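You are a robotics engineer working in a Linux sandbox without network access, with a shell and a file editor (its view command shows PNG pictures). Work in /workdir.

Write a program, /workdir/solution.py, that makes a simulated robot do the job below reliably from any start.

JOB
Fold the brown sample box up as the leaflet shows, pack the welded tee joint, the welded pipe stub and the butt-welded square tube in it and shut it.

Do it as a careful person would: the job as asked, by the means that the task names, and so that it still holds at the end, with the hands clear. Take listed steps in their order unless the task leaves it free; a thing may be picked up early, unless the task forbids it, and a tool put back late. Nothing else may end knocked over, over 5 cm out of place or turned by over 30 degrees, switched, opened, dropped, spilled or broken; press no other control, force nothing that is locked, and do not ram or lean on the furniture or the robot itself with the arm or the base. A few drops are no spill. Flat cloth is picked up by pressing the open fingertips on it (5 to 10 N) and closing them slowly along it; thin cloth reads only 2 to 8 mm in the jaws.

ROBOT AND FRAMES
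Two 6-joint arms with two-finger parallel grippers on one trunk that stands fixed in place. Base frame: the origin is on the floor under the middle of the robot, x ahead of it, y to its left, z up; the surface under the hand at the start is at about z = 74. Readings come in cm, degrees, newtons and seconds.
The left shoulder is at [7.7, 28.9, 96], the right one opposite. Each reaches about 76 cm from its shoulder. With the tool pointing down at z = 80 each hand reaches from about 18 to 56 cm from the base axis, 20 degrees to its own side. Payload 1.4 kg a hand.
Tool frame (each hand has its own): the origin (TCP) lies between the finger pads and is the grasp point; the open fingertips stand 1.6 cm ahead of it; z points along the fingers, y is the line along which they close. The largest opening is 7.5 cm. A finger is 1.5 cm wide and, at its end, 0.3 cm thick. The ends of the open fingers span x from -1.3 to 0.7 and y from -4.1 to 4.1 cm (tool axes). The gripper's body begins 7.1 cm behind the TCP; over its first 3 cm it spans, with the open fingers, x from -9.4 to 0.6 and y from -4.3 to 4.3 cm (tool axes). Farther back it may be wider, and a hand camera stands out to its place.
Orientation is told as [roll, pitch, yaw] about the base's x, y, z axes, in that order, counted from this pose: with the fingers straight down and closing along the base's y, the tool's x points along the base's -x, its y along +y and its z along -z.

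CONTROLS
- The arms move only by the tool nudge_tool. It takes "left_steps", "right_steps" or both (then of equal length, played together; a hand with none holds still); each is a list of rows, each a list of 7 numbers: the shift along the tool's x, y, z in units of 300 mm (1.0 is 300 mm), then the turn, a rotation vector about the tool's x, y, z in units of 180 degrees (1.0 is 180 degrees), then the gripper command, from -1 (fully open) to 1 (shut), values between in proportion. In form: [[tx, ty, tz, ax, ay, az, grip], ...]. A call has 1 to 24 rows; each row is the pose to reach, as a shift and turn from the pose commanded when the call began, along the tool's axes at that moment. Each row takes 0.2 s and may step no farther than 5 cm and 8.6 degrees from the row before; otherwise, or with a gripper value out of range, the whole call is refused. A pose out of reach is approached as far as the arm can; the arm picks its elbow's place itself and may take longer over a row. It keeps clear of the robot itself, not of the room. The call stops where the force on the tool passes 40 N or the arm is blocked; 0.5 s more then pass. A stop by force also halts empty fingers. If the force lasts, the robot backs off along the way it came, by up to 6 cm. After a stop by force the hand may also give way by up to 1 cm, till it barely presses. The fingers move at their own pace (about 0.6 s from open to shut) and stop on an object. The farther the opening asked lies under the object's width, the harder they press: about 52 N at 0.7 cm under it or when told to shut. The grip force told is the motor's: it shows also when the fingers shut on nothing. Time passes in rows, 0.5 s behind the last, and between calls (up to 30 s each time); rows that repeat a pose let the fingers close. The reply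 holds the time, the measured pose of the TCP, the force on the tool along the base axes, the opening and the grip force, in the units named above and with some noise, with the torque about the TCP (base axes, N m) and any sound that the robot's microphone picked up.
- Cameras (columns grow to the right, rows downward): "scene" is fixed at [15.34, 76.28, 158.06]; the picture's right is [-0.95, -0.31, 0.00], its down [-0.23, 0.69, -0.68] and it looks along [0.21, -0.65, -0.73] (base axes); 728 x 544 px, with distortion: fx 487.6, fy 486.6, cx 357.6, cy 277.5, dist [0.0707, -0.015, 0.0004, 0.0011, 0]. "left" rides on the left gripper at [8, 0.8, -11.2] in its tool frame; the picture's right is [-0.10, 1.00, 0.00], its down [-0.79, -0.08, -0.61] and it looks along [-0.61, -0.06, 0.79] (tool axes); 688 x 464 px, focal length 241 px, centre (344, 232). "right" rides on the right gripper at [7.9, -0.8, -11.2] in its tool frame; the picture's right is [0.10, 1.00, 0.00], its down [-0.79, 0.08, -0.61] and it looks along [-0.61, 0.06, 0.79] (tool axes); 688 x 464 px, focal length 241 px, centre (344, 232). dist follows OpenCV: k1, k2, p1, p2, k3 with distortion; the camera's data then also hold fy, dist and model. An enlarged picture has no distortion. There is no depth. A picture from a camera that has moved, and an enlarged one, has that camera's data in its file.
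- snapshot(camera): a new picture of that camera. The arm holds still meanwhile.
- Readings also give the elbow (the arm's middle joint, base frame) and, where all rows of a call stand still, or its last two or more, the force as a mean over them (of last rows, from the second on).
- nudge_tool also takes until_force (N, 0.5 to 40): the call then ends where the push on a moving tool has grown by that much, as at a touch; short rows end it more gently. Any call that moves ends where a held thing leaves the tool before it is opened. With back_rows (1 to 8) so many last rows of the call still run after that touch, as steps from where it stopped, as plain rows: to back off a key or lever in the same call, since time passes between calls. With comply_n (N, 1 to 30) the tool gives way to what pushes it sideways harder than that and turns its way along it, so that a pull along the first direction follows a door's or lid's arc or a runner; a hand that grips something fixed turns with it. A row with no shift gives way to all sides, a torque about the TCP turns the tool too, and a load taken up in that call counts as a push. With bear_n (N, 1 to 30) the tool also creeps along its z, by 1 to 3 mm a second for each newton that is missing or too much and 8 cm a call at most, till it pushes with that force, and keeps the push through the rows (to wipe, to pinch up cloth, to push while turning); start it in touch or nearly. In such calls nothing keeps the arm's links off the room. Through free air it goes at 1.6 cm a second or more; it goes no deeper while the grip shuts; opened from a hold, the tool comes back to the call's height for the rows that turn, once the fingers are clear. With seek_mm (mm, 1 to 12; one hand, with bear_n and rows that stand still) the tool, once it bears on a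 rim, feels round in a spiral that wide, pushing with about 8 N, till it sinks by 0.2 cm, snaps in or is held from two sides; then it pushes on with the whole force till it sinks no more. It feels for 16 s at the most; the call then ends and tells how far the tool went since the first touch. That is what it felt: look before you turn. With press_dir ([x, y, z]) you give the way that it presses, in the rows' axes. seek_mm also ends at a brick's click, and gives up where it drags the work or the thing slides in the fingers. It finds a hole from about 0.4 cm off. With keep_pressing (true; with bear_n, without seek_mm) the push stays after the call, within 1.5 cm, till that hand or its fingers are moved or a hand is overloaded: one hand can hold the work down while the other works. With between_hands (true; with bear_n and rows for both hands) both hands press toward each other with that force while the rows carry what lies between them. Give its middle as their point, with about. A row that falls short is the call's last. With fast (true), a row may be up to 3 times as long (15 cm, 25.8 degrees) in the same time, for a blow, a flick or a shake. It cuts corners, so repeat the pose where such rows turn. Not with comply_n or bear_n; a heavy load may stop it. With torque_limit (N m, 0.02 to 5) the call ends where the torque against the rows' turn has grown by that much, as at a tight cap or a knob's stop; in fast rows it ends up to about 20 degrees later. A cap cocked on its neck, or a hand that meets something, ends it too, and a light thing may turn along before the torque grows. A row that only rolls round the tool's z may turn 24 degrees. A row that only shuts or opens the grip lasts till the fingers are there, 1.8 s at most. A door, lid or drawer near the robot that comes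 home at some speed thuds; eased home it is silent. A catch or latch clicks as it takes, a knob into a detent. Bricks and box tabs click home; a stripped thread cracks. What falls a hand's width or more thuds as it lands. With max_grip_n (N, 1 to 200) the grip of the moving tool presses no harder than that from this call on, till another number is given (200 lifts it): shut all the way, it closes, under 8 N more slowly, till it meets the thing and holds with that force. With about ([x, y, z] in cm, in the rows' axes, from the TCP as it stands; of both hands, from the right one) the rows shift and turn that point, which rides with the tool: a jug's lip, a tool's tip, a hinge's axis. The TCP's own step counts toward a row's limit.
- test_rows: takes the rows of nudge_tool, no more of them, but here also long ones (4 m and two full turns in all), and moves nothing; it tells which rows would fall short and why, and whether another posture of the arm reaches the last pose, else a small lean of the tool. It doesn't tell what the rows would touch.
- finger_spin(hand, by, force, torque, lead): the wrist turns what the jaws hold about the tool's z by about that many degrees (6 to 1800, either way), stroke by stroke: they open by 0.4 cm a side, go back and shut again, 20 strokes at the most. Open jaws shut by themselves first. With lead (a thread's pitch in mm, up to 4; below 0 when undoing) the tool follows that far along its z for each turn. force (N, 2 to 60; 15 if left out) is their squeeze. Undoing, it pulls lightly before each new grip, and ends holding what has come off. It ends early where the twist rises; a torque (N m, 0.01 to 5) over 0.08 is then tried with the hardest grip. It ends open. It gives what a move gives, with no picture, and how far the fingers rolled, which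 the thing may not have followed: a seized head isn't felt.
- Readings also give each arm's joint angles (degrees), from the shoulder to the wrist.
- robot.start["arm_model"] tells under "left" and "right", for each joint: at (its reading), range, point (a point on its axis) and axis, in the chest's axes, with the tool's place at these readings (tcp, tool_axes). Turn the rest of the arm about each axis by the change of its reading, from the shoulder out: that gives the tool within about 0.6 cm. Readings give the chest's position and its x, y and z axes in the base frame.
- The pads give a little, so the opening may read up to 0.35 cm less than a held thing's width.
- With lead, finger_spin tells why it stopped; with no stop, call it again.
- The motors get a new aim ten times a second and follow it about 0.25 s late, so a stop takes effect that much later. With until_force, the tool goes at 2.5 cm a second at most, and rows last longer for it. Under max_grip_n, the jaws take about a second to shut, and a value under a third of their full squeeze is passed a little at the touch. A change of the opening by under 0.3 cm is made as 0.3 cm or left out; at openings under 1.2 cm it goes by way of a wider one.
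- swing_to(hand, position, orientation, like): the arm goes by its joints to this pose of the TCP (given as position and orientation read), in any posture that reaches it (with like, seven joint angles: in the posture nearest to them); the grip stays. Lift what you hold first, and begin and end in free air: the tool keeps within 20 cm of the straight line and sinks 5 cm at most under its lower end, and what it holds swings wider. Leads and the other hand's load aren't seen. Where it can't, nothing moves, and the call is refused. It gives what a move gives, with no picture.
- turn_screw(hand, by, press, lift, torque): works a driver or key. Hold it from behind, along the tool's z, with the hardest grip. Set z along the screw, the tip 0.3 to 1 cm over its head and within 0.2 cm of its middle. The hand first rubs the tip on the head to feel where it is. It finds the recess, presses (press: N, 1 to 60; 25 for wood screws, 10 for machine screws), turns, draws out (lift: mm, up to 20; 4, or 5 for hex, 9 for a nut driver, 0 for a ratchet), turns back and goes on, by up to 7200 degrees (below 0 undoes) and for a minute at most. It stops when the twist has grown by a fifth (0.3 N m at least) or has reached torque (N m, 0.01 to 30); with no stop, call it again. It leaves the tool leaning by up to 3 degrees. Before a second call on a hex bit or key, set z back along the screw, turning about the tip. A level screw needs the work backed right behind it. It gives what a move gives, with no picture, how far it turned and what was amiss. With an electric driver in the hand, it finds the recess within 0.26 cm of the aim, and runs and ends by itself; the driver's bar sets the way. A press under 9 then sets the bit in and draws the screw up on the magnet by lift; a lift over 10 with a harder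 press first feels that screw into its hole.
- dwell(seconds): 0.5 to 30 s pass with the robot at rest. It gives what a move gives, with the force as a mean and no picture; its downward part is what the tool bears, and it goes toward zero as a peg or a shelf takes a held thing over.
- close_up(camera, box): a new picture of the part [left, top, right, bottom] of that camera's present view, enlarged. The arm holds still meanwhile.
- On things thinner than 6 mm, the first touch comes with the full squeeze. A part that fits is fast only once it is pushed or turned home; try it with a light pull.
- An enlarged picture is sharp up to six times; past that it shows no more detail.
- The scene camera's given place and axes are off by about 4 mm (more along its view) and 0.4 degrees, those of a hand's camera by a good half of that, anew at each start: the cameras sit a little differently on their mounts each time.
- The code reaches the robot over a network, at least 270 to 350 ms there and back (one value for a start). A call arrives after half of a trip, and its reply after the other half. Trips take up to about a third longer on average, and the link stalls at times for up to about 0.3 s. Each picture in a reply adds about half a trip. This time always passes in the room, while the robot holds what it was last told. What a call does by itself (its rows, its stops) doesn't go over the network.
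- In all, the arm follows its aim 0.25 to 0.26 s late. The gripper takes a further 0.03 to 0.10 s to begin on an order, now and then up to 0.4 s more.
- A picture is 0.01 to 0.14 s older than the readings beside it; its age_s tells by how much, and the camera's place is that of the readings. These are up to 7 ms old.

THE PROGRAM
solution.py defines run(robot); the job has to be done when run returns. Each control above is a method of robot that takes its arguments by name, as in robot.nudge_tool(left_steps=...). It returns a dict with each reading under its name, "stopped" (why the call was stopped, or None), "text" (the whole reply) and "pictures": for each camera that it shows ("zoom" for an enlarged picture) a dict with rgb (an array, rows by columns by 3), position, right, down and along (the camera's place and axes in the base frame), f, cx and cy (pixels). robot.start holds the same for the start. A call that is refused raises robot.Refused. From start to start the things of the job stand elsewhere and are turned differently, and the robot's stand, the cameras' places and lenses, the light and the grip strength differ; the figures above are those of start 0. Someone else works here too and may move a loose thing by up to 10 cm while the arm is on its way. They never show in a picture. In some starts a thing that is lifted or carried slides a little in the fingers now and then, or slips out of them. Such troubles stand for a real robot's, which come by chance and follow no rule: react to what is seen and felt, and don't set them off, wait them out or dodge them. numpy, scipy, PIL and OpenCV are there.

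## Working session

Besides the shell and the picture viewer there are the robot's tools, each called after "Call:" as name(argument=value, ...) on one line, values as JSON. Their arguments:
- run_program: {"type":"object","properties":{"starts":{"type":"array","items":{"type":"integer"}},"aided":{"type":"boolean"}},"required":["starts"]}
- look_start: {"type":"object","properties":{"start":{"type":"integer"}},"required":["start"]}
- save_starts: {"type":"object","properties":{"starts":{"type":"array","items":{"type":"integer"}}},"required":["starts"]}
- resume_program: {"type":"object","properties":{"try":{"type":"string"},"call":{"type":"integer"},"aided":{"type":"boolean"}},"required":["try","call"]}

Start 0 reads:
t: 0.0
left_position: [31.96, 9.38, 95.3]
left_orientation: [-0.2, 0.1, -0.2]
left_force: [0.5, -0.7, 0.6]
left_torque: [0.0, -0.02, 0.01]
left_gripper_width: 7.5
left_gripper_force: 0.1
left_joint angles: [34.1, 21.1, 0.0, 85.6, 73.2, 89.8, 34.0]
left_elbow: [15.51, 23.49, 120.59]
right_position: [30.6, -13.36, 95.25]
right_orientation: [0.2, -0.1, -0.1]
right_force: [1.5, 0.2, -0.8]
right_torque: [-0.01, -0.01, 0.02]
right_gripper_width: 7.5
right_gripper_force: 0.0
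right_joint angles: [29.7, 13.7, 0.0, 95.4, 70.7, 89.8, 29.8]
right_elbow: [13.2, -25.89, 121.59]
chest position: [-0.0, 0.02, 95.98]
chest axes: [[1.0, -0.0002, 0.0], [0.0002, 1.0, 0.0], [0.0, 0.0, 1.0]]
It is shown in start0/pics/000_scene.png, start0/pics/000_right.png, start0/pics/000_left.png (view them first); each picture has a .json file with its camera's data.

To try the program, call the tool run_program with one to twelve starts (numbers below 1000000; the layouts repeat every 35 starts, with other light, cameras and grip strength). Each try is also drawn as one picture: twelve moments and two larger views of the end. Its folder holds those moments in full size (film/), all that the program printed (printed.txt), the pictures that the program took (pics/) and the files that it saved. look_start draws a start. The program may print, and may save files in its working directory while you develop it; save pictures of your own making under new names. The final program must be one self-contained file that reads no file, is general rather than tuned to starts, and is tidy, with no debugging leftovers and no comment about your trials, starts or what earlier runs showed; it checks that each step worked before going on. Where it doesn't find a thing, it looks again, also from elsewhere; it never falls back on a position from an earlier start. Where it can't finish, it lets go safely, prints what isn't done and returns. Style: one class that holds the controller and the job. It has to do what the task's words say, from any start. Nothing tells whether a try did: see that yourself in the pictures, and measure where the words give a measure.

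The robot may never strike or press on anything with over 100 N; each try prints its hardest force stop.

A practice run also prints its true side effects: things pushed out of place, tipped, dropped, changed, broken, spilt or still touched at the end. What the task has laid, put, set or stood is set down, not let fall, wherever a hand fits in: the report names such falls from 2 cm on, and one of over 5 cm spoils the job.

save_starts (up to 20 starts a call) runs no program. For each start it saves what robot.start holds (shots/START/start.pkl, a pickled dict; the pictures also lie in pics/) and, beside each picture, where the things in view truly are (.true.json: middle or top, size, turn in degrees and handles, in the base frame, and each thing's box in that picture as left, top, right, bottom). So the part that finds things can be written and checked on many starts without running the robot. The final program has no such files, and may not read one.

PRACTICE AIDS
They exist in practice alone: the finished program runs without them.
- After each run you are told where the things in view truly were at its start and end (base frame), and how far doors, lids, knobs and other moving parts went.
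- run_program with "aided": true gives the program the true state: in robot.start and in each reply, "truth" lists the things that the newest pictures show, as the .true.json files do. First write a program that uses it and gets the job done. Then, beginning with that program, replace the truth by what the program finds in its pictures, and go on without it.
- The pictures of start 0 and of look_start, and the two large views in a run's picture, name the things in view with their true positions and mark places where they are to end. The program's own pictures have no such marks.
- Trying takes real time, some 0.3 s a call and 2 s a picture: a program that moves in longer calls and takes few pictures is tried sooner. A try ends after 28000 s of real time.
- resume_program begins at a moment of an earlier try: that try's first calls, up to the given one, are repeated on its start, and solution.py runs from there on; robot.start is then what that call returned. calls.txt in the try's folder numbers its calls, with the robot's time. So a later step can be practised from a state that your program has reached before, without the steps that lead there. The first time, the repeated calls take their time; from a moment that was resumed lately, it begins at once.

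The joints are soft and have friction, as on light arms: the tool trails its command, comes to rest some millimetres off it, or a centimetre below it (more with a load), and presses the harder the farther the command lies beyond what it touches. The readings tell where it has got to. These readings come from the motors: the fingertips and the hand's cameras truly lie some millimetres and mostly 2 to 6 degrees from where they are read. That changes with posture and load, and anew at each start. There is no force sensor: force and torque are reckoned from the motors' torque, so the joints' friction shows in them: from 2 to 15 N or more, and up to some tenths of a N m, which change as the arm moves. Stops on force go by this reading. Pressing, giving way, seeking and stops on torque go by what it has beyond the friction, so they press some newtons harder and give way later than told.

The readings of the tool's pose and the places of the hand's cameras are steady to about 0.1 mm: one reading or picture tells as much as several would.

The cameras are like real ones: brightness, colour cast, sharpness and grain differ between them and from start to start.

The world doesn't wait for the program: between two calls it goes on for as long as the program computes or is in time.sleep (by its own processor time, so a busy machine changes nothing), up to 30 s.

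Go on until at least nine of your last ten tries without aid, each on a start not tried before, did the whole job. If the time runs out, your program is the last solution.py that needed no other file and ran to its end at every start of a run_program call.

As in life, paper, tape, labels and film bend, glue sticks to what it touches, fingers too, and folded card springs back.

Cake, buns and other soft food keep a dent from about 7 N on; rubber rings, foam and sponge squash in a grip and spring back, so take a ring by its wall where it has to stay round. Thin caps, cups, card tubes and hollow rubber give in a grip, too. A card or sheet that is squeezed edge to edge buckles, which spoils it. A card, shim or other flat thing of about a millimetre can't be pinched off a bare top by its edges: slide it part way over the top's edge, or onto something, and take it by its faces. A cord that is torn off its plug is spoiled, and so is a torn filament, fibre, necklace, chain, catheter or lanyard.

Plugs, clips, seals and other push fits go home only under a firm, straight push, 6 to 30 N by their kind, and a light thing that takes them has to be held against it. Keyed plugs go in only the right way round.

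```bash
cd /workdir; ls -laR . | head -50; cat start0/pics/*.json; nproc; free -g; python3 -V
```

```text
.:
total 16
drwxr-xr-x  4 agent agent 4096 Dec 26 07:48 .
drwxr-xr-x 22 root  root  4096 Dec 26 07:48 ..
drwxr-xr-x  2 agent agent 4096 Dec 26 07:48 pics
drwxr-xr-x  3 agent agent 4096 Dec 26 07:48 start0

./pics:
total 8
drwxr-xr-x 2 agent agent 4096 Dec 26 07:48 .
drwxr-xr-x 4 agent agent 4096 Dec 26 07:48 ..

./start0:
total 12
drwxr-xr-x 3 agent agent 4096 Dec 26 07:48 .
drwxr-xr-x 4 agent agent 4096 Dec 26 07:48 ..
drwxr-xr-x 2 agent agent 4096 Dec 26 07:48 pics

./start0/pics:
total 1448
drwxr-xr-x 2 agent agent   4096 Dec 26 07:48 .
drwxr-xr-x 3 agent agent   4096 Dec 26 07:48 ..
-rw-r--r-- 1 agent agent    197 Jan  1  1970 000_left.json
-rw-r--r-- 1 agent agent 488769 Jan  1  1970 000_left.png
-rw-r--r-- 1 agent agent    194 Jan  1  1970 000_right.json
-rw-r--r-- 1 agent agent 423846 Jan  1  1970 000_right.png
-rw-r--r-- 1 agent agent    273 Jan  1  1970 000_scene.json
-rw-r--r-- 1 agent agent 541230 Jan  1  1970 000_scene.png
{"position": [23.93, 10.15, 106.48], "right": [0.1004, 0.995, -0.0024], "down": [0.7885, -0.0781, 0.6101], "along": [0.6068, -0.0632, -0.7923], "f": 241.3, "cx": 344.0, "cy": 232.0, "age_s": 0.054}{"position": [22.6, -14.22, 106.3], "right": [-0.0954, 0.9954, 0.0051], "down": [0.7874, 0.0724, 0.6123], "along": [0.609, 0.0624, -0.7907], "f": 241.3, "cx": 344.0, "cy": 232.0, "age_s": 0.031}{"position": [15.34, 76.28, 158.06], "right": [-0.9499, -0.3126, 0.0], "down": [-0.2286, 0.6946, -0.6822], "along": [0.2132, -0.648, -0.7312], "f": 487.6, "cx": 357.6, "cy": 277.5, "fy": 486.6, "dist": [0.0707, -0.015, 0.0004, 0.0011, 0], "model": "radial", "age_s": 0.035}2
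               total        used        free      shared  buff/cache   available
Mem:               3           0           3           0           0           3
Swap:              0           0           0
Python 3.13.15
```

View /workdir/start0/pics/000_scene.png

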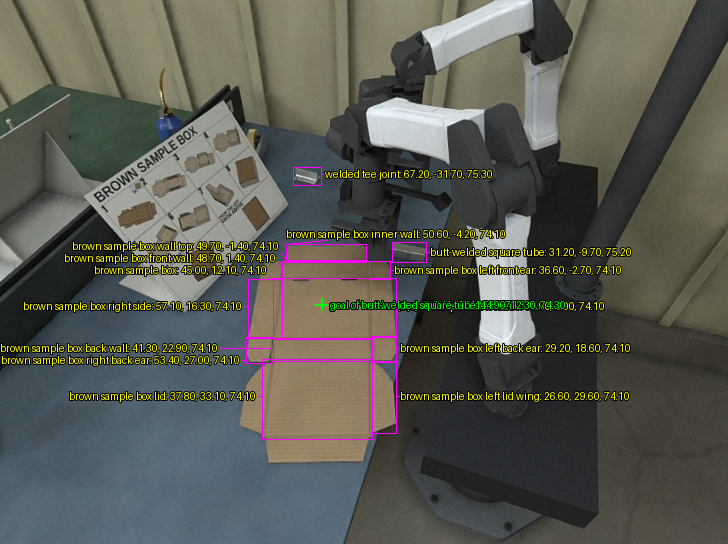

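View /workdir/start0/pics/000_right.png

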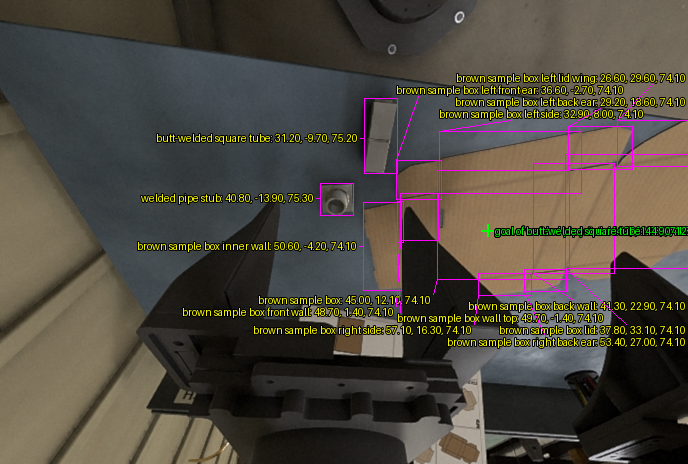

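View /workdir/start0/pics/000_left.png

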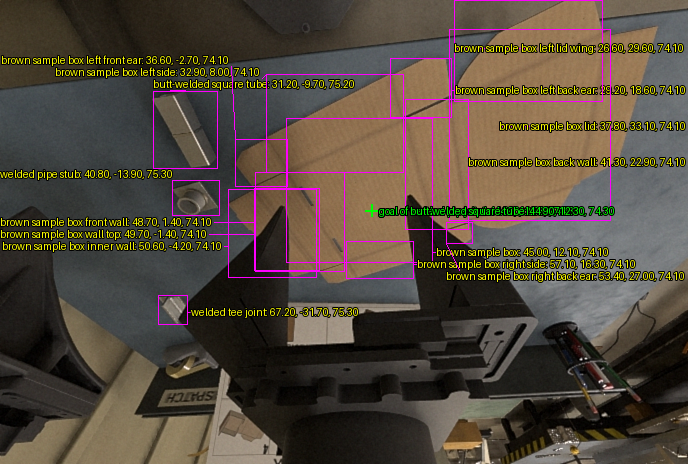

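Call:
save_starts(starts=[0,1,2,3,4,5,6,7,8,9,10,11,12,13,14,15,16,17,18,19])

```text
shots/0: start.pkl, pics/000_scene.true.json, pics/000_right.true.json, pics/000_left.true.json
shots/1: start.pkl, pics/000_scene.true.json, pics/000_right.true.json, pics/000_left.true.json
shots/2: start.pkl, pics/000_scene.true.json, pics/000_right.true.json, pics/000_left.true.json
shots/3: start.pkl, pics/000_scene.true.json, pics/000_right.true.json, pics/000_left.true.json
shots/4: start.pkl, pics/000_scene.true.json, pics/000_right.true.json, pics/000_left.true.json
shots/5: start.pkl, pics/000_scene.true.json, pics/000_right.true.json, pics/000_left.true.json
shots/6: start.pkl, pics/000_scene.true.json, pics/000_right.true.json, pics/000_left.true.json
shots/7: start.pkl, pics/000_scene.true.json, pics/000_right.true.json, pics/000_left.true.json
shots/8: start.pkl, pics/000_scene.true.json, pics/000_right.true.json, pics/000_left.true.json
shots/9: start.pkl, pics/000_scene.true.json, pics/000_right.true.json, pics/000_left.true.json
shots/10: start.pkl, pics/000_scene.true.json, pics/000_right.true.json, pics/000_left.true.json
shots/11: start.pkl, pics/000_scene.true.json, pics/000_right.true.json, pics/000_left.true.json
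shots/12: start.pkl, pics/000_scene.true.json, pics/000_right.true.json, pics/000_left.true.json
shots/13: start.pkl, pics/000_scene.true.json, pics/000_right.true.json, pics/000_left.true.json
shots/14: start.pkl, pics/000_scene.true.json, pics/000_right.true.json, pics/000_left.true.json
shots/15: start.pkl, pics/000_scene.true.json, pics/000_right.true.json, pics/000_left.true.json
shots/16: start.pkl, pics/000_scene.true.json, pics/000_right.true.json, pics/000_left.true.json
shots/17: start.pkl, pics/000_scene.true.json, pics/000_right.true.json, pics/000_left.true.json
shots/18: start.pkl, pics/000_scene.true.json, pics/000_right.true.json, pics/000_left.true.json
shots/19: start.pkl, pics/000_scene.true.json, pics/000_right.true.json, pics/000_left.true.json
```

```bash
cd /workdir; ls -R shots | head -30; cat shots/0/pics/*scene.true.json; pip list 2>/dev/null
```

```text
shots:
0
1
10
11
12
13
14
15
16
17
18
19
2
3
4
5
6
7
8
9

shots/0:
pics
start.pkl

shots/0/pics:
000_left.json
000_left.png
000_left.true.json
{"time_s": 0.0, "things": [{"name": "brown sample box", "centre": [45.0, 12.1, 74.1], "size": [20.3, 17.3, 0.3], "yaw": 19.0, "tilt": 0, "foot_top_z": [74.0, 74.3], "box": [273, 278, 371, 339]}, {"name": "welded tee joint", "centre": [67.2, -31.7, 75.3], "size": [7.0, 4.4, 2.7], "yaw": 175.0, "tilt": 0, "foot_top_z": [74.0, 76.7], "box": [293, 167, 321, 185]}, {"name": "brown sample box inside", "top": [44.9, 12.3, 74.3], "size": [17.6, 13.6], "yaw": 19.0}, {"name": "welded pipe stub", "centre": [40.8, -13.9, 75.3], "size": [4.6, 4.6, 2.7], "yaw": -170.0, "tilt": 0, "foot_top_z": [74.0, 76.7]}, {"name": "butt-welded square tube", "centre": [31.2, -9.7, 75.2], "size": [8.0, 2.5, 2.5], "yaw": -178.0, "tilt": 0, "foot_top_z": [74.0, 76.5], "box": [392, 242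, 426, 262]}, {"name": "brown sample box left side", "centre": [32.9, 8.0, 74.1], "moves": "turns", "axis": [-0.33, 0.95, 0.0], "pivot": [35.4, 8.8, 74.1], "now": 0.0, "shut_open": [90.0, 0.0], "box": [369, 278, 396, 337]}, {"name": "brown sample box left back ear", "centre": [29.2, 18.6, 74.1], "handles": [[29.5, 21.1, 74.1]], "moves": "turns", "axis": [0.95, 0.33, 0.0], "pivot": [30.1, 15.8, 74.1], "now": 0.0, "shut_open": [90.0, 0.0], "box": [372, 336, 396, 362]}, {"name": "brown sample box left front ear", "centre": [36.6, -2.7, 74.1], "handles": [[38.3, -4.5, 74.1]], "moves": "turns", "axis": [-0.95, -0.33, 0.0], "pivot": [35.5, 0.1, 74.1], "now": -0.0, "shut_open": [90.0, 0.0], "box": [369, 261, 390, 279]}, {"name": "brown sample box back wall", "centre": [41.3, 22.9, 74.1], "moves": "turns", "axis": [0.95, 0.33, 0.0], "pivot": [42.2, 20.3, 74.1], "now": -0.0, "shut_open": [90.0, 0.0], "box": [271, 338, 371, 361]}, {"name": "brown sample box front wall", "centre": [48.7, 1.4, 74.1], "moves": "turns", "axis": [-0.95, -0.33, 0.0], "pivot": [47.8, 4.0, 74.1], "now": -0.0, "shut_open": [90.0, 0.0], "box": [282, 261, 369, 278]}, {"name": "brown sample box wall top", "centre": [49.7, -1.4, 74.1], "moves": "turns", "axis": [-0.95, -0.33, 0.0], "pivot": [49.5, -1.1, 74.1], "now": -0.0, "shut_open": [90.0, 0.0], "box": [285, 260, 366, 262]}, {"name": "brown sample box left lid wing", "centre": [26.6, 29.6, 74.1], "handles": [[24.6, 30.2, 74.1]], "moves": "turns", "axis": [-0.33, 0.95, 0.0], "pivot": [28.6, 29.9, 74.1], "now": 0.0, "shut_open": [90.0, 0.0], "box": [369, 361, 396, 433]}, {"name": "brown sample box inner wall", "centre": [50.6, -4.2, 74.1], "handles": [[51.2, -5.9, 74.1]], "moves": "turns", "axis": [-0.95, -0.33, 0.0], "pivot": [49.8, -1.7, 74.1], "now": -0.0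, "shut_open": [90.0, 0.0], "box": [286, 244, 366, 261]}, {"name": "brown sample box lid", "centre": [37.8, 33.1, 74.1], "moves": "turns", "axis": [0.95, 0.33, 0.0], "pivot": [40.5, 25.3, 74.1], "now": 0.0, "shut_open": [90.0, 0.0], "box": [262, 359, 372, 439]}, {"name": "brown sample box right side", "centre": [57.1, 16.3, 74.1], "moves": "turns", "axis": [0.33, -0.95, 0.0], "pivot": [54.6, 15.4, 74.1], "now": 0.0, "shut_open": [90.0, 0.0], "box": [248, 279, 282, 338]}, {"name": "brown sample box right back ear", "centre": [53.4, 27.0, 74.1], "handles": [[52.3, 29.0, 74.1]], "moves": "turns", "axis": [0.95, 0.33, 0.0], "pivot": [54.5, 24.2, 74.1], "now": 0.0, "shut_open": [90.0, 0.0], "box": [246, 337, 273, 363]}]}
```

Call:
save_starts(starts=[20,21,22,23,24,25,26,27,28,29,30,31,32,33,34])

```text
shots/20: start.pkl, pics/000_scene.true.json, pics/000_right.true.json, pics/000_left.true.json
shots/21: start.pkl, pics/000_scene.true.json, pics/000_right.true.json, pics/000_left.true.json
shots/22: start.pkl, pics/000_scene.true.json, pics/000_right.true.json, pics/000_left.true.json
shots/23: start.pkl, pics/000_scene.true.json, pics/000_right.true.json, pics/000_left.true.json
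shots/24: start.pkl, pics/000_scene.true.json, pics/000_right.true.json, pics/000_left.true.json
shots/25: start.pkl, pics/000_scene.true.json, pics/000_right.true.json, pics/000_left.true.json
shots/26: start.pkl, pics/000_scene.true.json, pics/000_right.true.json, pics/000_left.true.json
shots/27: start.pkl, pics/000_scene.true.json, pics/000_right.true.json, pics/000_left.true.json
shots/28: start.pkl, pics/000_scene.true.json, pics/000_right.true.json, pics/000_left.true.json
shots/29: start.pkl, pics/000_scene.true.json, pics/000_right.true.json, pics/000_left.true.json
shots/30: start.pkl, pics/000_scene.true.json, pics/000_right.true.json, pics/000_left.true.json
shots/31: start.pkl, pics/000_scene.true.json, pics/000_right.true.json, pics/000_left.true.json
shots/32: start.pkl, pics/000_scene.true.json, pics/000_right.true.json, pics/000_left.true.json
shots/33: start.pkl, pics/000_scene.true.json, pics/000_right.true.json, pics/000_left.true.json
shots/34: start.pkl, pics/000_scene.true.json, pics/000_right.true.json, pics/000_left.true.json
```

```bash
cd /workdir; python3 -c "
import pickle, json
s=pickle.load(open('shots/0/start.pkl','rb'))
for k,v in s.items():
    if k=='pictures':
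        for c,p in v.items(): print(c,{a:(b if a!='rgb' else b.shape) for a,b in p.items()})
    else: print(k,repr(v))
for c in ['left','right']:
  for t in json.load(open(f'shots/0/pics/000_{c}.true.json'))['things']: print(t)
"; python3 -c "import cv2, scipy, numpy; print(cv2.__version__, scipy.__version__, numpy.__version__)"; python3 -c "import matplotlib"; python3 -c "import mujoco"; which gcc g++
```

```text
stopped None
text 't: 0.0\nleft_position: [31.96, 9.38, 95.3]\nleft_orientation: [-0.2, 0.1, -0.2]\nleft_force: [0.5, -0.7, 0.6]\nleft_torque: [0.0, -0.02, 0.01]\nleft_gripper_width: 7.5\nleft_gripper_force: 0.1\nleft_joint angles: [34.1, 21.1, 0.0, 85.6, 73.2, 89.8, 34.0]\nleft_elbow: [15.51, 23.49, 120.59]\nright_position: [30.6, -13.36, 95.25]\nright_orientation: [0.2, -0.1, -0.1]\nright_force: [1.5, 0.2, -0.8]\nright_torque: [-0.01, -0.01, 0.02]\nright_gripper_width: 7.5\nright_gripper_force: 0.0\nright_joint angles: [29.7, 13.7, 0.0, 95.4, 70.7, 89.8, 29.8]\nright_elbow: [13.2, -25.89, 121.59]\nchest position: [-0.0, 0.02, 95.98]\nchest axes: [[1.0, -0.0002, 0.0], [0.0002, 1.0, 0.0], [0.0, 0.0, 1.0]]'
t 0.0
left_position [31.96, 9.38, 95.3]
left_orientation [-0.2, 0.1, -0.2]
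left_force [0.5, -0.7, 0.6]
left_torque [0.0, -0.02, 0.01]
left_gripper_width 7.5
left_gripper_force 0.1
left_joint angles [34.1, 21.1, 0.0, 85.6, 73.2, 89.8, 34.0]
left_elbow [15.51, 23.49, 120.59]
right_position [30.6, -13.36, 95.25]
right_orientation [0.2, -0.1, -0.1]
right_force [1.5, 0.2, -0.8]
right_torque [-0.01, -0.01, 0.02]
right_gripper_width 7.5
right_gripper_force 0.0
right_joint angles [29.7, 13.7, 0.0, 95.4, 70.7, 89.8, 29.8]
right_elbow [13.2, -25.89, 121.59]
chest position [-0.0, 0.02, 95.98]
chest axes [[1.0, -0.0002, 0.0], [0.0002, 1.0, 0.0], [0.0, 0.0, 1.0]]
scene {'position': array([ 15.34,  76.28, 158.06]), 'right': array([-0.9499, -0.3126,  0.    ]), 'down': array([-0.2286,  0.6946, -0.6822]), 'along': array([ 0.2132, -0.648 , -0.7312]), 'f': 487.6, 'cx': 357.6, 'cy': 277.5, 'fy': 486.6, 'dist': array([ 0.0707, -0.015 ,  0.0004,  0.0011,  0.    ]), 'model': 'radial', 'age_s': 0.035, 'rgb': (544, 728, 3)}
right {'position': array([ 22.6 , -14.22, 106.3 ]), 'right': array([-0.0954,  0.9954,  0.0051]), 'down': array([0.7874, 0.0724, 0.6123]), 'along': array([ 0.609 ,  0.0624, -0.7907]), 'f': 241.3, 'cx': 344.0, 'cy': 232.0, 'age_s': 0.031, 'rgb': (464, 688, 3)}
left {'position': array([ 23.93,  10.15, 106.48]), 'right': array([ 0.1004,  0.995 , -0.0024]), 'down': array([ 0.7885, -0.0781,  0.6101]), 'along': array([ 0.6068, -0.0632, -0.7923]), 'f': 241.3, 'cx': 344.0, 'cy': 232.0, 'age_s': 0.054, 'rgb': (464, 688, 3)}
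arm_model {'left': {'at': [34.11, 21.1, 0.0, 85.62, 73.25, 89.83, 33.97], 'range': [[-148.0, 173.0], [-88.0, 118.0], [0.0, 0.0], [2.0, 175.0], [-88.0, 88.0], [2.0, 178.0], [-118.0, 118.0]], 'point': [[6.0, 30.0, -4.09], [7.65, 28.88, 0.0], [7.65, 28.88, 0.0], [15.52, 23.55, 24.63], [36.38, 9.42, 23.33], [39.65, 7.2, 15.93], [36.38, 9.41, 12.4]], 'axis': [[0.0, 0.0, -1.0], [0.5609, 0.8279, 0.0], [0.0, 0.0, 0.0], [0.5609, 0.8279, 0.0], [0.5609, 0.8279, 0.0], [0.8279, -0.5609, 0.0005], [0.0012, 0.0027, 1.0]], 'slides': [False, False, False, False, False, False, False], 'tcp': [31.96, 9.38, -0.7], 'tool_axes': [[-1.0, 0.0025, 0.0012], [0.0025, 1.0, -0.0027], [-0.0012, -0.0027, -1.0]]}, 'right': {'at': [29.74, 13.72, 0.0, 95.39, 70.71, 89.82, 29.83], 'range': [[-148.0, 173.0], [-88.0, 118.0], [0.0, 0.0], [2.0, 175.0], [-88.0, 88.0], [2.0, 178.0], [-118.0, 118.0]], 'point': [[6.0, -30.0, -4.09], [7.74, -29.01, 0.0], [7.74, -29.01, 0.0], [13.17, -25.9, 25.65], [34.98, -13.44, 23.3], [38.43, -11.47, 15.91], [35.0, -13.42, 12.37]], 'axis': [[0.0, 0.0, 1.0], [-0.496, 0.8683, 0.0], [0.0, 0.0, 0.0], [-0.496, 0.8683, 0.0], [-0.496, 0.8683, 0.0], [-0.8683, -0.496, -0.0031], [0.0011, 0.0043, -1.0]], 'slides': [False, False, False, False, False, False, False], 'tcp': [30.62, -13.36, -0.74], 'tool_axes': [[-1.0, 0.0015, -0.0011], [0.0015, 1.0, 0.0043], [0.0011, 0.0043, -1.0]]}}
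{'name': 'brown sample box', 'centre': [45.0, 12.1, 74.1], 'size': [20.3, 17.3, 0.3], 'yaw': 19.0, 'tilt': 0, 'foot_top_z': [74.0, 74.3], 'box': [286, 118, 432, 262]}
{'name': 'welded tee joint', 'centre': [67.2, -31.7, 75.3], 'size': [7.0, 4.4, 2.7], 'yaw': 175.0, 'tilt': 0, 'foot_top_z': [74.0, 76.7], 'box': [158, 295, 187, 324]}
{'name': 'brown sample box inside', 'top': [44.9, 12.3, 74.3], 'size': [17.6, 13.6], 'yaw': 19.0}
{'name': 'welded pipe stub', 'centre': [40.8, -13.9, 75.3], 'size': [4.6, 4.6, 2.7], 'yaw': -170.0, 'tilt': 0, 'foot_top_z': [74.0, 76.7], 'box': [172, 180, 219, 215]}
{'name': 'butt-welded square tube', 'centre': [31.2, -9.7, 75.2], 'size': [8.0, 2.5, 2.5], 'yaw': -178.0, 'tilt': 0, 'foot_top_z': [74.0, 76.5], 'box': [153, 91, 217, 168]}
{'name': 'brown sample box left side', 'centre': [32.9, 8.0, 74.1], 'moves': 'turns', 'axis': [-0.33, 0.95, 0.0], 'pivot': [35.4, 8.8, 74.1], 'now': 0.0, 'shut_open': [90.0, 0.0], 'box': [266, 74, 403, 172]}
{'name': 'brown sample box left back ear', 'centre': [29.2, 18.6, 74.1], 'handles': [[29.5, 21.1, 74.1]], 'moves': 'turns', 'axis': [0.95, 0.33, 0.0], 'pivot': [30.1, 15.8, 74.1], 'now': 0.0, 'shut_open': [90.0, 0.0], 'box': [390, 58, 451, 117]}
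{'name': 'brown sample box left front ear', 'centre': [36.6, -2.7, 74.1], 'handles': [[38.3, -4.5, 74.1]], 'moves': 'turns', 'axis': [-0.95, -0.33, 0.0], 'pivot': [35.5, 0.1, 74.1], 'now': -0.0, 'shut_open': [90.0, 0.0], 'box': [235, 139, 287, 186]}
{'name': 'brown sample box back wall', 'centre': [41.3, 22.9, 74.1], 'moves': 'turns', 'axis': [0.95, 0.33, 0.0], 'pivot': [42.2, 20.3, 74.1], 'now': -0.0, 'shut_open': [90.0, 0.0], 'box': [405, 99, 468, 229]}
{'name': 'brown sample box front wall', 'centre': [48.7, 1.4, 74.1], 'moves': 'turns', 'axis': [-0.95, -0.33, 0.0], 'pivot': [47.8, 4.0, 74.1], 'now': -0.0, 'shut_open': [90.0, 0.0], 'box': [255, 172, 344, 271]}
{'name': 'brown sample box wall top', 'centre': [49.7, -1.4, 74.1], 'moves': 'turns', 'axis': [-0.95, -0.33, 0.0], 'pivot': [49.5, -1.1, 74.1], 'now': -0.0, 'shut_open': [90.0, 0.0], 'box': [254, 188, 319, 270]}
{'name': 'brown sample box left lid wing', 'centre': [26.6, 29.6, 74.1], 'handles': [[24.6, 30.2, 74.1]], 'moves': 'turns', 'axis': [-0.33, 0.95, 0.0], 'pivot': [28.6, 29.9, 74.1], 'now': 0.0, 'shut_open': [90.0, 0.0], 'box': [454, 0, 602, 101]}
{'name': 'brown sample box inner wall', 'centre': [50.6, -4.2, 74.1], 'handles': [[51.2, -5.9, 74.1]], 'moves': 'turns', 'axis': [-0.95, -0.33, 0.0], 'pivot': [49.8, -1.7, 74.1], 'now': -0.0, 'shut_open': [90.0, 0.0], 'box': [228, 189, 316, 277]}
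{'name': 'brown sample box lid', 'centre': [37.8, 33.1, 74.1], 'moves': 'turns', 'axis': [0.95, 0.33, 0.0], 'pivot': [40.5, 25.3, 74.1], 'now': 0.0, 'shut_open': [90.0, 0.0], 'box': [449, 29, 610, 220]}
{'name': 'brown sample box right side', 'centre': [57.1, 16.3, 74.1], 'moves': 'turns', 'axis': [0.33, -0.95, 0.0], 'pivot': [54.6, 15.4, 74.1], 'now': 0.0, 'shut_open': [90.0, 0.0], 'box': [346, 241, 413, 278]}
{'name': 'brown sample box right back ear', 'centre': [53.4, 27.0, 74.1], 'handles': [[52.3, 29.0, 74.1]], 'moves': 'turns', 'axis': [0.95, 0.33, 0.0], 'pivot': [54.5, 24.2, 74.1], 'now': 0.0, 'shut_open': [90.0, 0.0], 'box': [446, 222, 472, 243]}
{'name': 'brown sample box', 'centre': [45.0, 12.1, 74.1], 'size': [20.3, 17.3, 0.3], 'yaw': 19.0, 'tilt': 0, 'foot_top_z': [74.0, 74.3], 'box': [437, 170, 569, 279]}
{'name': 'welded tee joint', 'centre': [67.2, -31.7, 75.3], 'size': [7.0, 4.4, 2.7], 'yaw': 175.0, 'tilt': 0, 'foot_top_z': [74.0, 76.7]}
{'name': 'brown sample box inside', 'top': [44.9, 12.3, 74.3], 'size': [17.6, 13.6], 'yaw': 19.0}
{'name': 'welded pipe stub', 'centre': [40.8, -13.9, 75.3], 'size': [4.6, 4.6, 2.7], 'yaw': -170.0, 'tilt': 0, 'foot_top_z': [74.0, 76.7], 'box': [320, 183, 353, 215]}
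{'name': 'butt-welded square tube', 'centre': [31.2, -9.7, 75.2], 'size': [8.0, 2.5, 2.5], 'yaw': -178.0, 'tilt': 0, 'foot_top_z': [74.0, 76.5], 'box': [364, 98, 397, 173]}
{'name': 'brown sample box left side', 'centre': [32.9, 8.0, 74.1], 'moves': 'turns', 'axis': [-0.33, 0.95, 0.0], 'pivot': [35.4, 8.8, 74.1], 'now': 0.0, 'shut_open': [90.0, 0.0], 'box': [439, 131, 581, 193]}
{'name': 'brown sample box left back ear', 'centre': [29.2, 18.6, 74.1], 'handles': [[29.5, 21.1, 74.1]], 'moves': 'turns', 'axis': [0.95, 0.33, 0.0], 'pivot': [30.1, 15.8, 74.1], 'now': 0.0, 'shut_open': [90.0, 0.0], 'box': [568, 126, 632, 169]}
{'name': 'brown sample box left front ear', 'centre': [36.6, -2.7, 74.1], 'handles': [[38.3, -4.5, 74.1]], 'moves': 'turns', 'axis': [-0.95, -0.33, 0.0], 'pivot': [35.5, 0.1, 74.1], 'now': -0.0, 'shut_open': [90.0, 0.0], 'box': [396, 160, 441, 199]}
{'name': 'brown sample box back wall', 'centre': [41.3, 22.9, 74.1], 'moves': 'turns', 'axis': [0.95, 0.33, 0.0], 'pivot': [42.2, 20.3, 74.1], 'now': -0.0, 'shut_open': [90.0, 0.0], 'box': [533, 163, 614, 273]}
{'name': 'brown sample box front wall', 'centre': [48.7, 1.4, 74.1], 'moves': 'turns', 'axis': [-0.95, -0.33, 0.0], 'pivot': [47.8, 4.0, 74.1], 'now': -0.0, 'shut_open': [90.0, 0.0], 'box': [400, 193, 438, 240]}
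{'name': 'brown sample box wall top', 'centre': [49.7, -1.4, 74.1], 'moves': 'turns', 'axis': [-0.95, -0.33, 0.0], 'pivot': [49.5, -1.1, 74.1], 'now': -0.0, 'shut_open': [90.0, 0.0], 'box': [397, 201, 403, 242]}
{'name': 'brown sample box left lid wing', 'centre': [26.6, 29.6, 74.1], 'handles': [[24.6, 30.2, 74.1]], 'moves': 'turns', 'axis': [-0.33, 0.95, 0.0], 'pivot': [28.6, 29.9, 74.1], 'now': 0.0, 'shut_open': [90.0, 0.0], 'box': [617, 120, 688, 166]}
{'name': 'brown sample box inner wall', 'centre': [50.6, -4.2, 74.1], 'handles': [[51.2, -5.9, 74.1]], 'moves': 'turns', 'axis': [-0.95, -0.33, 0.0], 'pivot': [49.8, -1.7, 74.1], 'now': -0.0, 'shut_open': [90.0, 0.0], 'box': [363, 202, 401, 290]}
{'name': 'brown sample box lid', 'centre': [37.8, 33.1, 74.1], 'moves': 'turns', 'axis': [0.95, 0.33, 0.0], 'pivot': [40.5, 25.3, 74.1], 'now': 0.0, 'shut_open': [90.0, 0.0], 'box': [565, 154, 688, 268]}
{'name': 'brown sample box right side', 'centre': [57.1, 16.3, 74.1], 'moves': 'turns', 'axis': [0.33, -0.95, 0.0], 'pivot': [54.6, 15.4, 74.1], 'now': 0.0, 'shut_open': [90.0, 0.0], 'box': [478, 273, 531, 295]}
{'name': 'brown sample box right back ear', 'centre': [53.4, 27.0, 74.1], 'handles': [[52.3, 29.0, 74.1]], 'moves': 'turns', 'axis': [0.95, 0.33, 0.0], 'pivot': [54.5, 24.2, 74.1], 'now': 0.0, 'shut_open': [90.0, 0.0], 'box': [524, 269, 566, 291]}
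4.12.0 1.16.1 2.3.5Traceback (most recent call last):
  File "<string>", line 1, in <module>
    import matplotlib
ModuleNotFoundError: No module named 'matplotlib'
which: no gcc in (/usr/local/sbin:/usr/local/bin:/usr/sbin:/usr/bin:/sbin:/bin)
which: no g++ in (/usr/local/sbin:/usr/local/bin:/usr/sbin:/usr/bin:/sbin:/bin)
```

```bash
cd /workdir; python3 -c "import mujoco; print(mujoco.__version__)"; python3 -c "
import importlib.metadata as m
print([(d.name,d.version) for d in m.distributions()])"
cat > summ.py <<'E'
import json,pickle,numpy as np
for s in range(35):
    T={}
    for c in ['scene','left','right']:
        for t in json.load(open(f'shots/{s}/pics/000_{c}.true.json'))['things']: T[t['name']]=t
    st=pickle.load(open(f'shots/{s}/start.pkl','rb'))
    b=T['brown sample box']
    print(s,'box',b['centre'],b['size'],b['yaw'],'|',' | '.join(f"{n[:12]} {T[n]['centre']} {T[n]['size']} {T[n]['yaw']}" for n in T if 'brown' not in n))
    print('    scene',st['scene']['position'],st['scene']['along'],st['scene']['f'],st['left_position'],st['right_position'], st['chest position'])
E
python3 summ.py
```

```text
3.10.0
[('opencv-python-headless', '4.12.0.88'), ('PyOpenGL', '3.1.10'), ('scipy', '1.16.1'), ('pillow', '12.3.0'), ('fsspec', '2024.12.0'), ('numpy', '2.3.5'), ('absl-py', '2.2.2'), ('glfw', '2.10.0'), ('mujoco', '3.10.0'), ('etils', '1.12.0'), ('typing_extensions', '4.15.0'), ('importlib_resources', '6.4.4'), ('zipp', '3.21.0')]
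0 box [45.0, 12.1, 74.1] [20.3, 17.3, 0.3] 19.0 | welded tee j [67.2, -31.7, 75.3] [7.0, 4.4, 2.7] 175.0 | welded pipe  [40.8, -13.9, 75.3] [4.6, 4.6, 2.7] -170.0 | butt-welded  [31.2, -9.7, 75.2] [8.0, 2.5, 2.5] -178.0Traceback (most recent call last):
  File "/workdir/summ.py", line 9, in <module>
    print('    scene',st['scene']['position'],st['scene']['along'],st['scene']['f'],st['left_position'],st['right_position'], st['chest position'])
                      ~~^^^^^^^^^
KeyError: 'scene'
```

```bash
cd /workdir; python3 -c "
import pickle, numpy as np, cv2
for k in range(4):
    ims=[]
    for s in range(9*k,9*k+9):
        if s>34: ims.append(np.zeros_like(ims[0])); continue
        st=pickle.load(open(f'shots/{s}/start.pkl','rb'))
        im=cv2.resize(st['scene']['rgb'][:,:,::-1],(640,478),interpolation=cv2.INTER_AREA)
        cv2.putText(im,str(s),(10,30),0,1,(0,0,255),2)
        ims.append(im)
    cv2.imwrite(f'/tmp/m{k}.png',np.vstack([np.hstack(ims[i*3:i*3+3]) for i in range(3)]))
"
```

```text
Traceback (most recent call last):
  File "<string>", line 8, in <module>
    im=cv2.resize(st['scene']['rgb'][:,:,::-1],(640,478),interpolation=cv2.INTER_AREA)
                  ~~^^^^^^^^^
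KeyError: 'scene'
```

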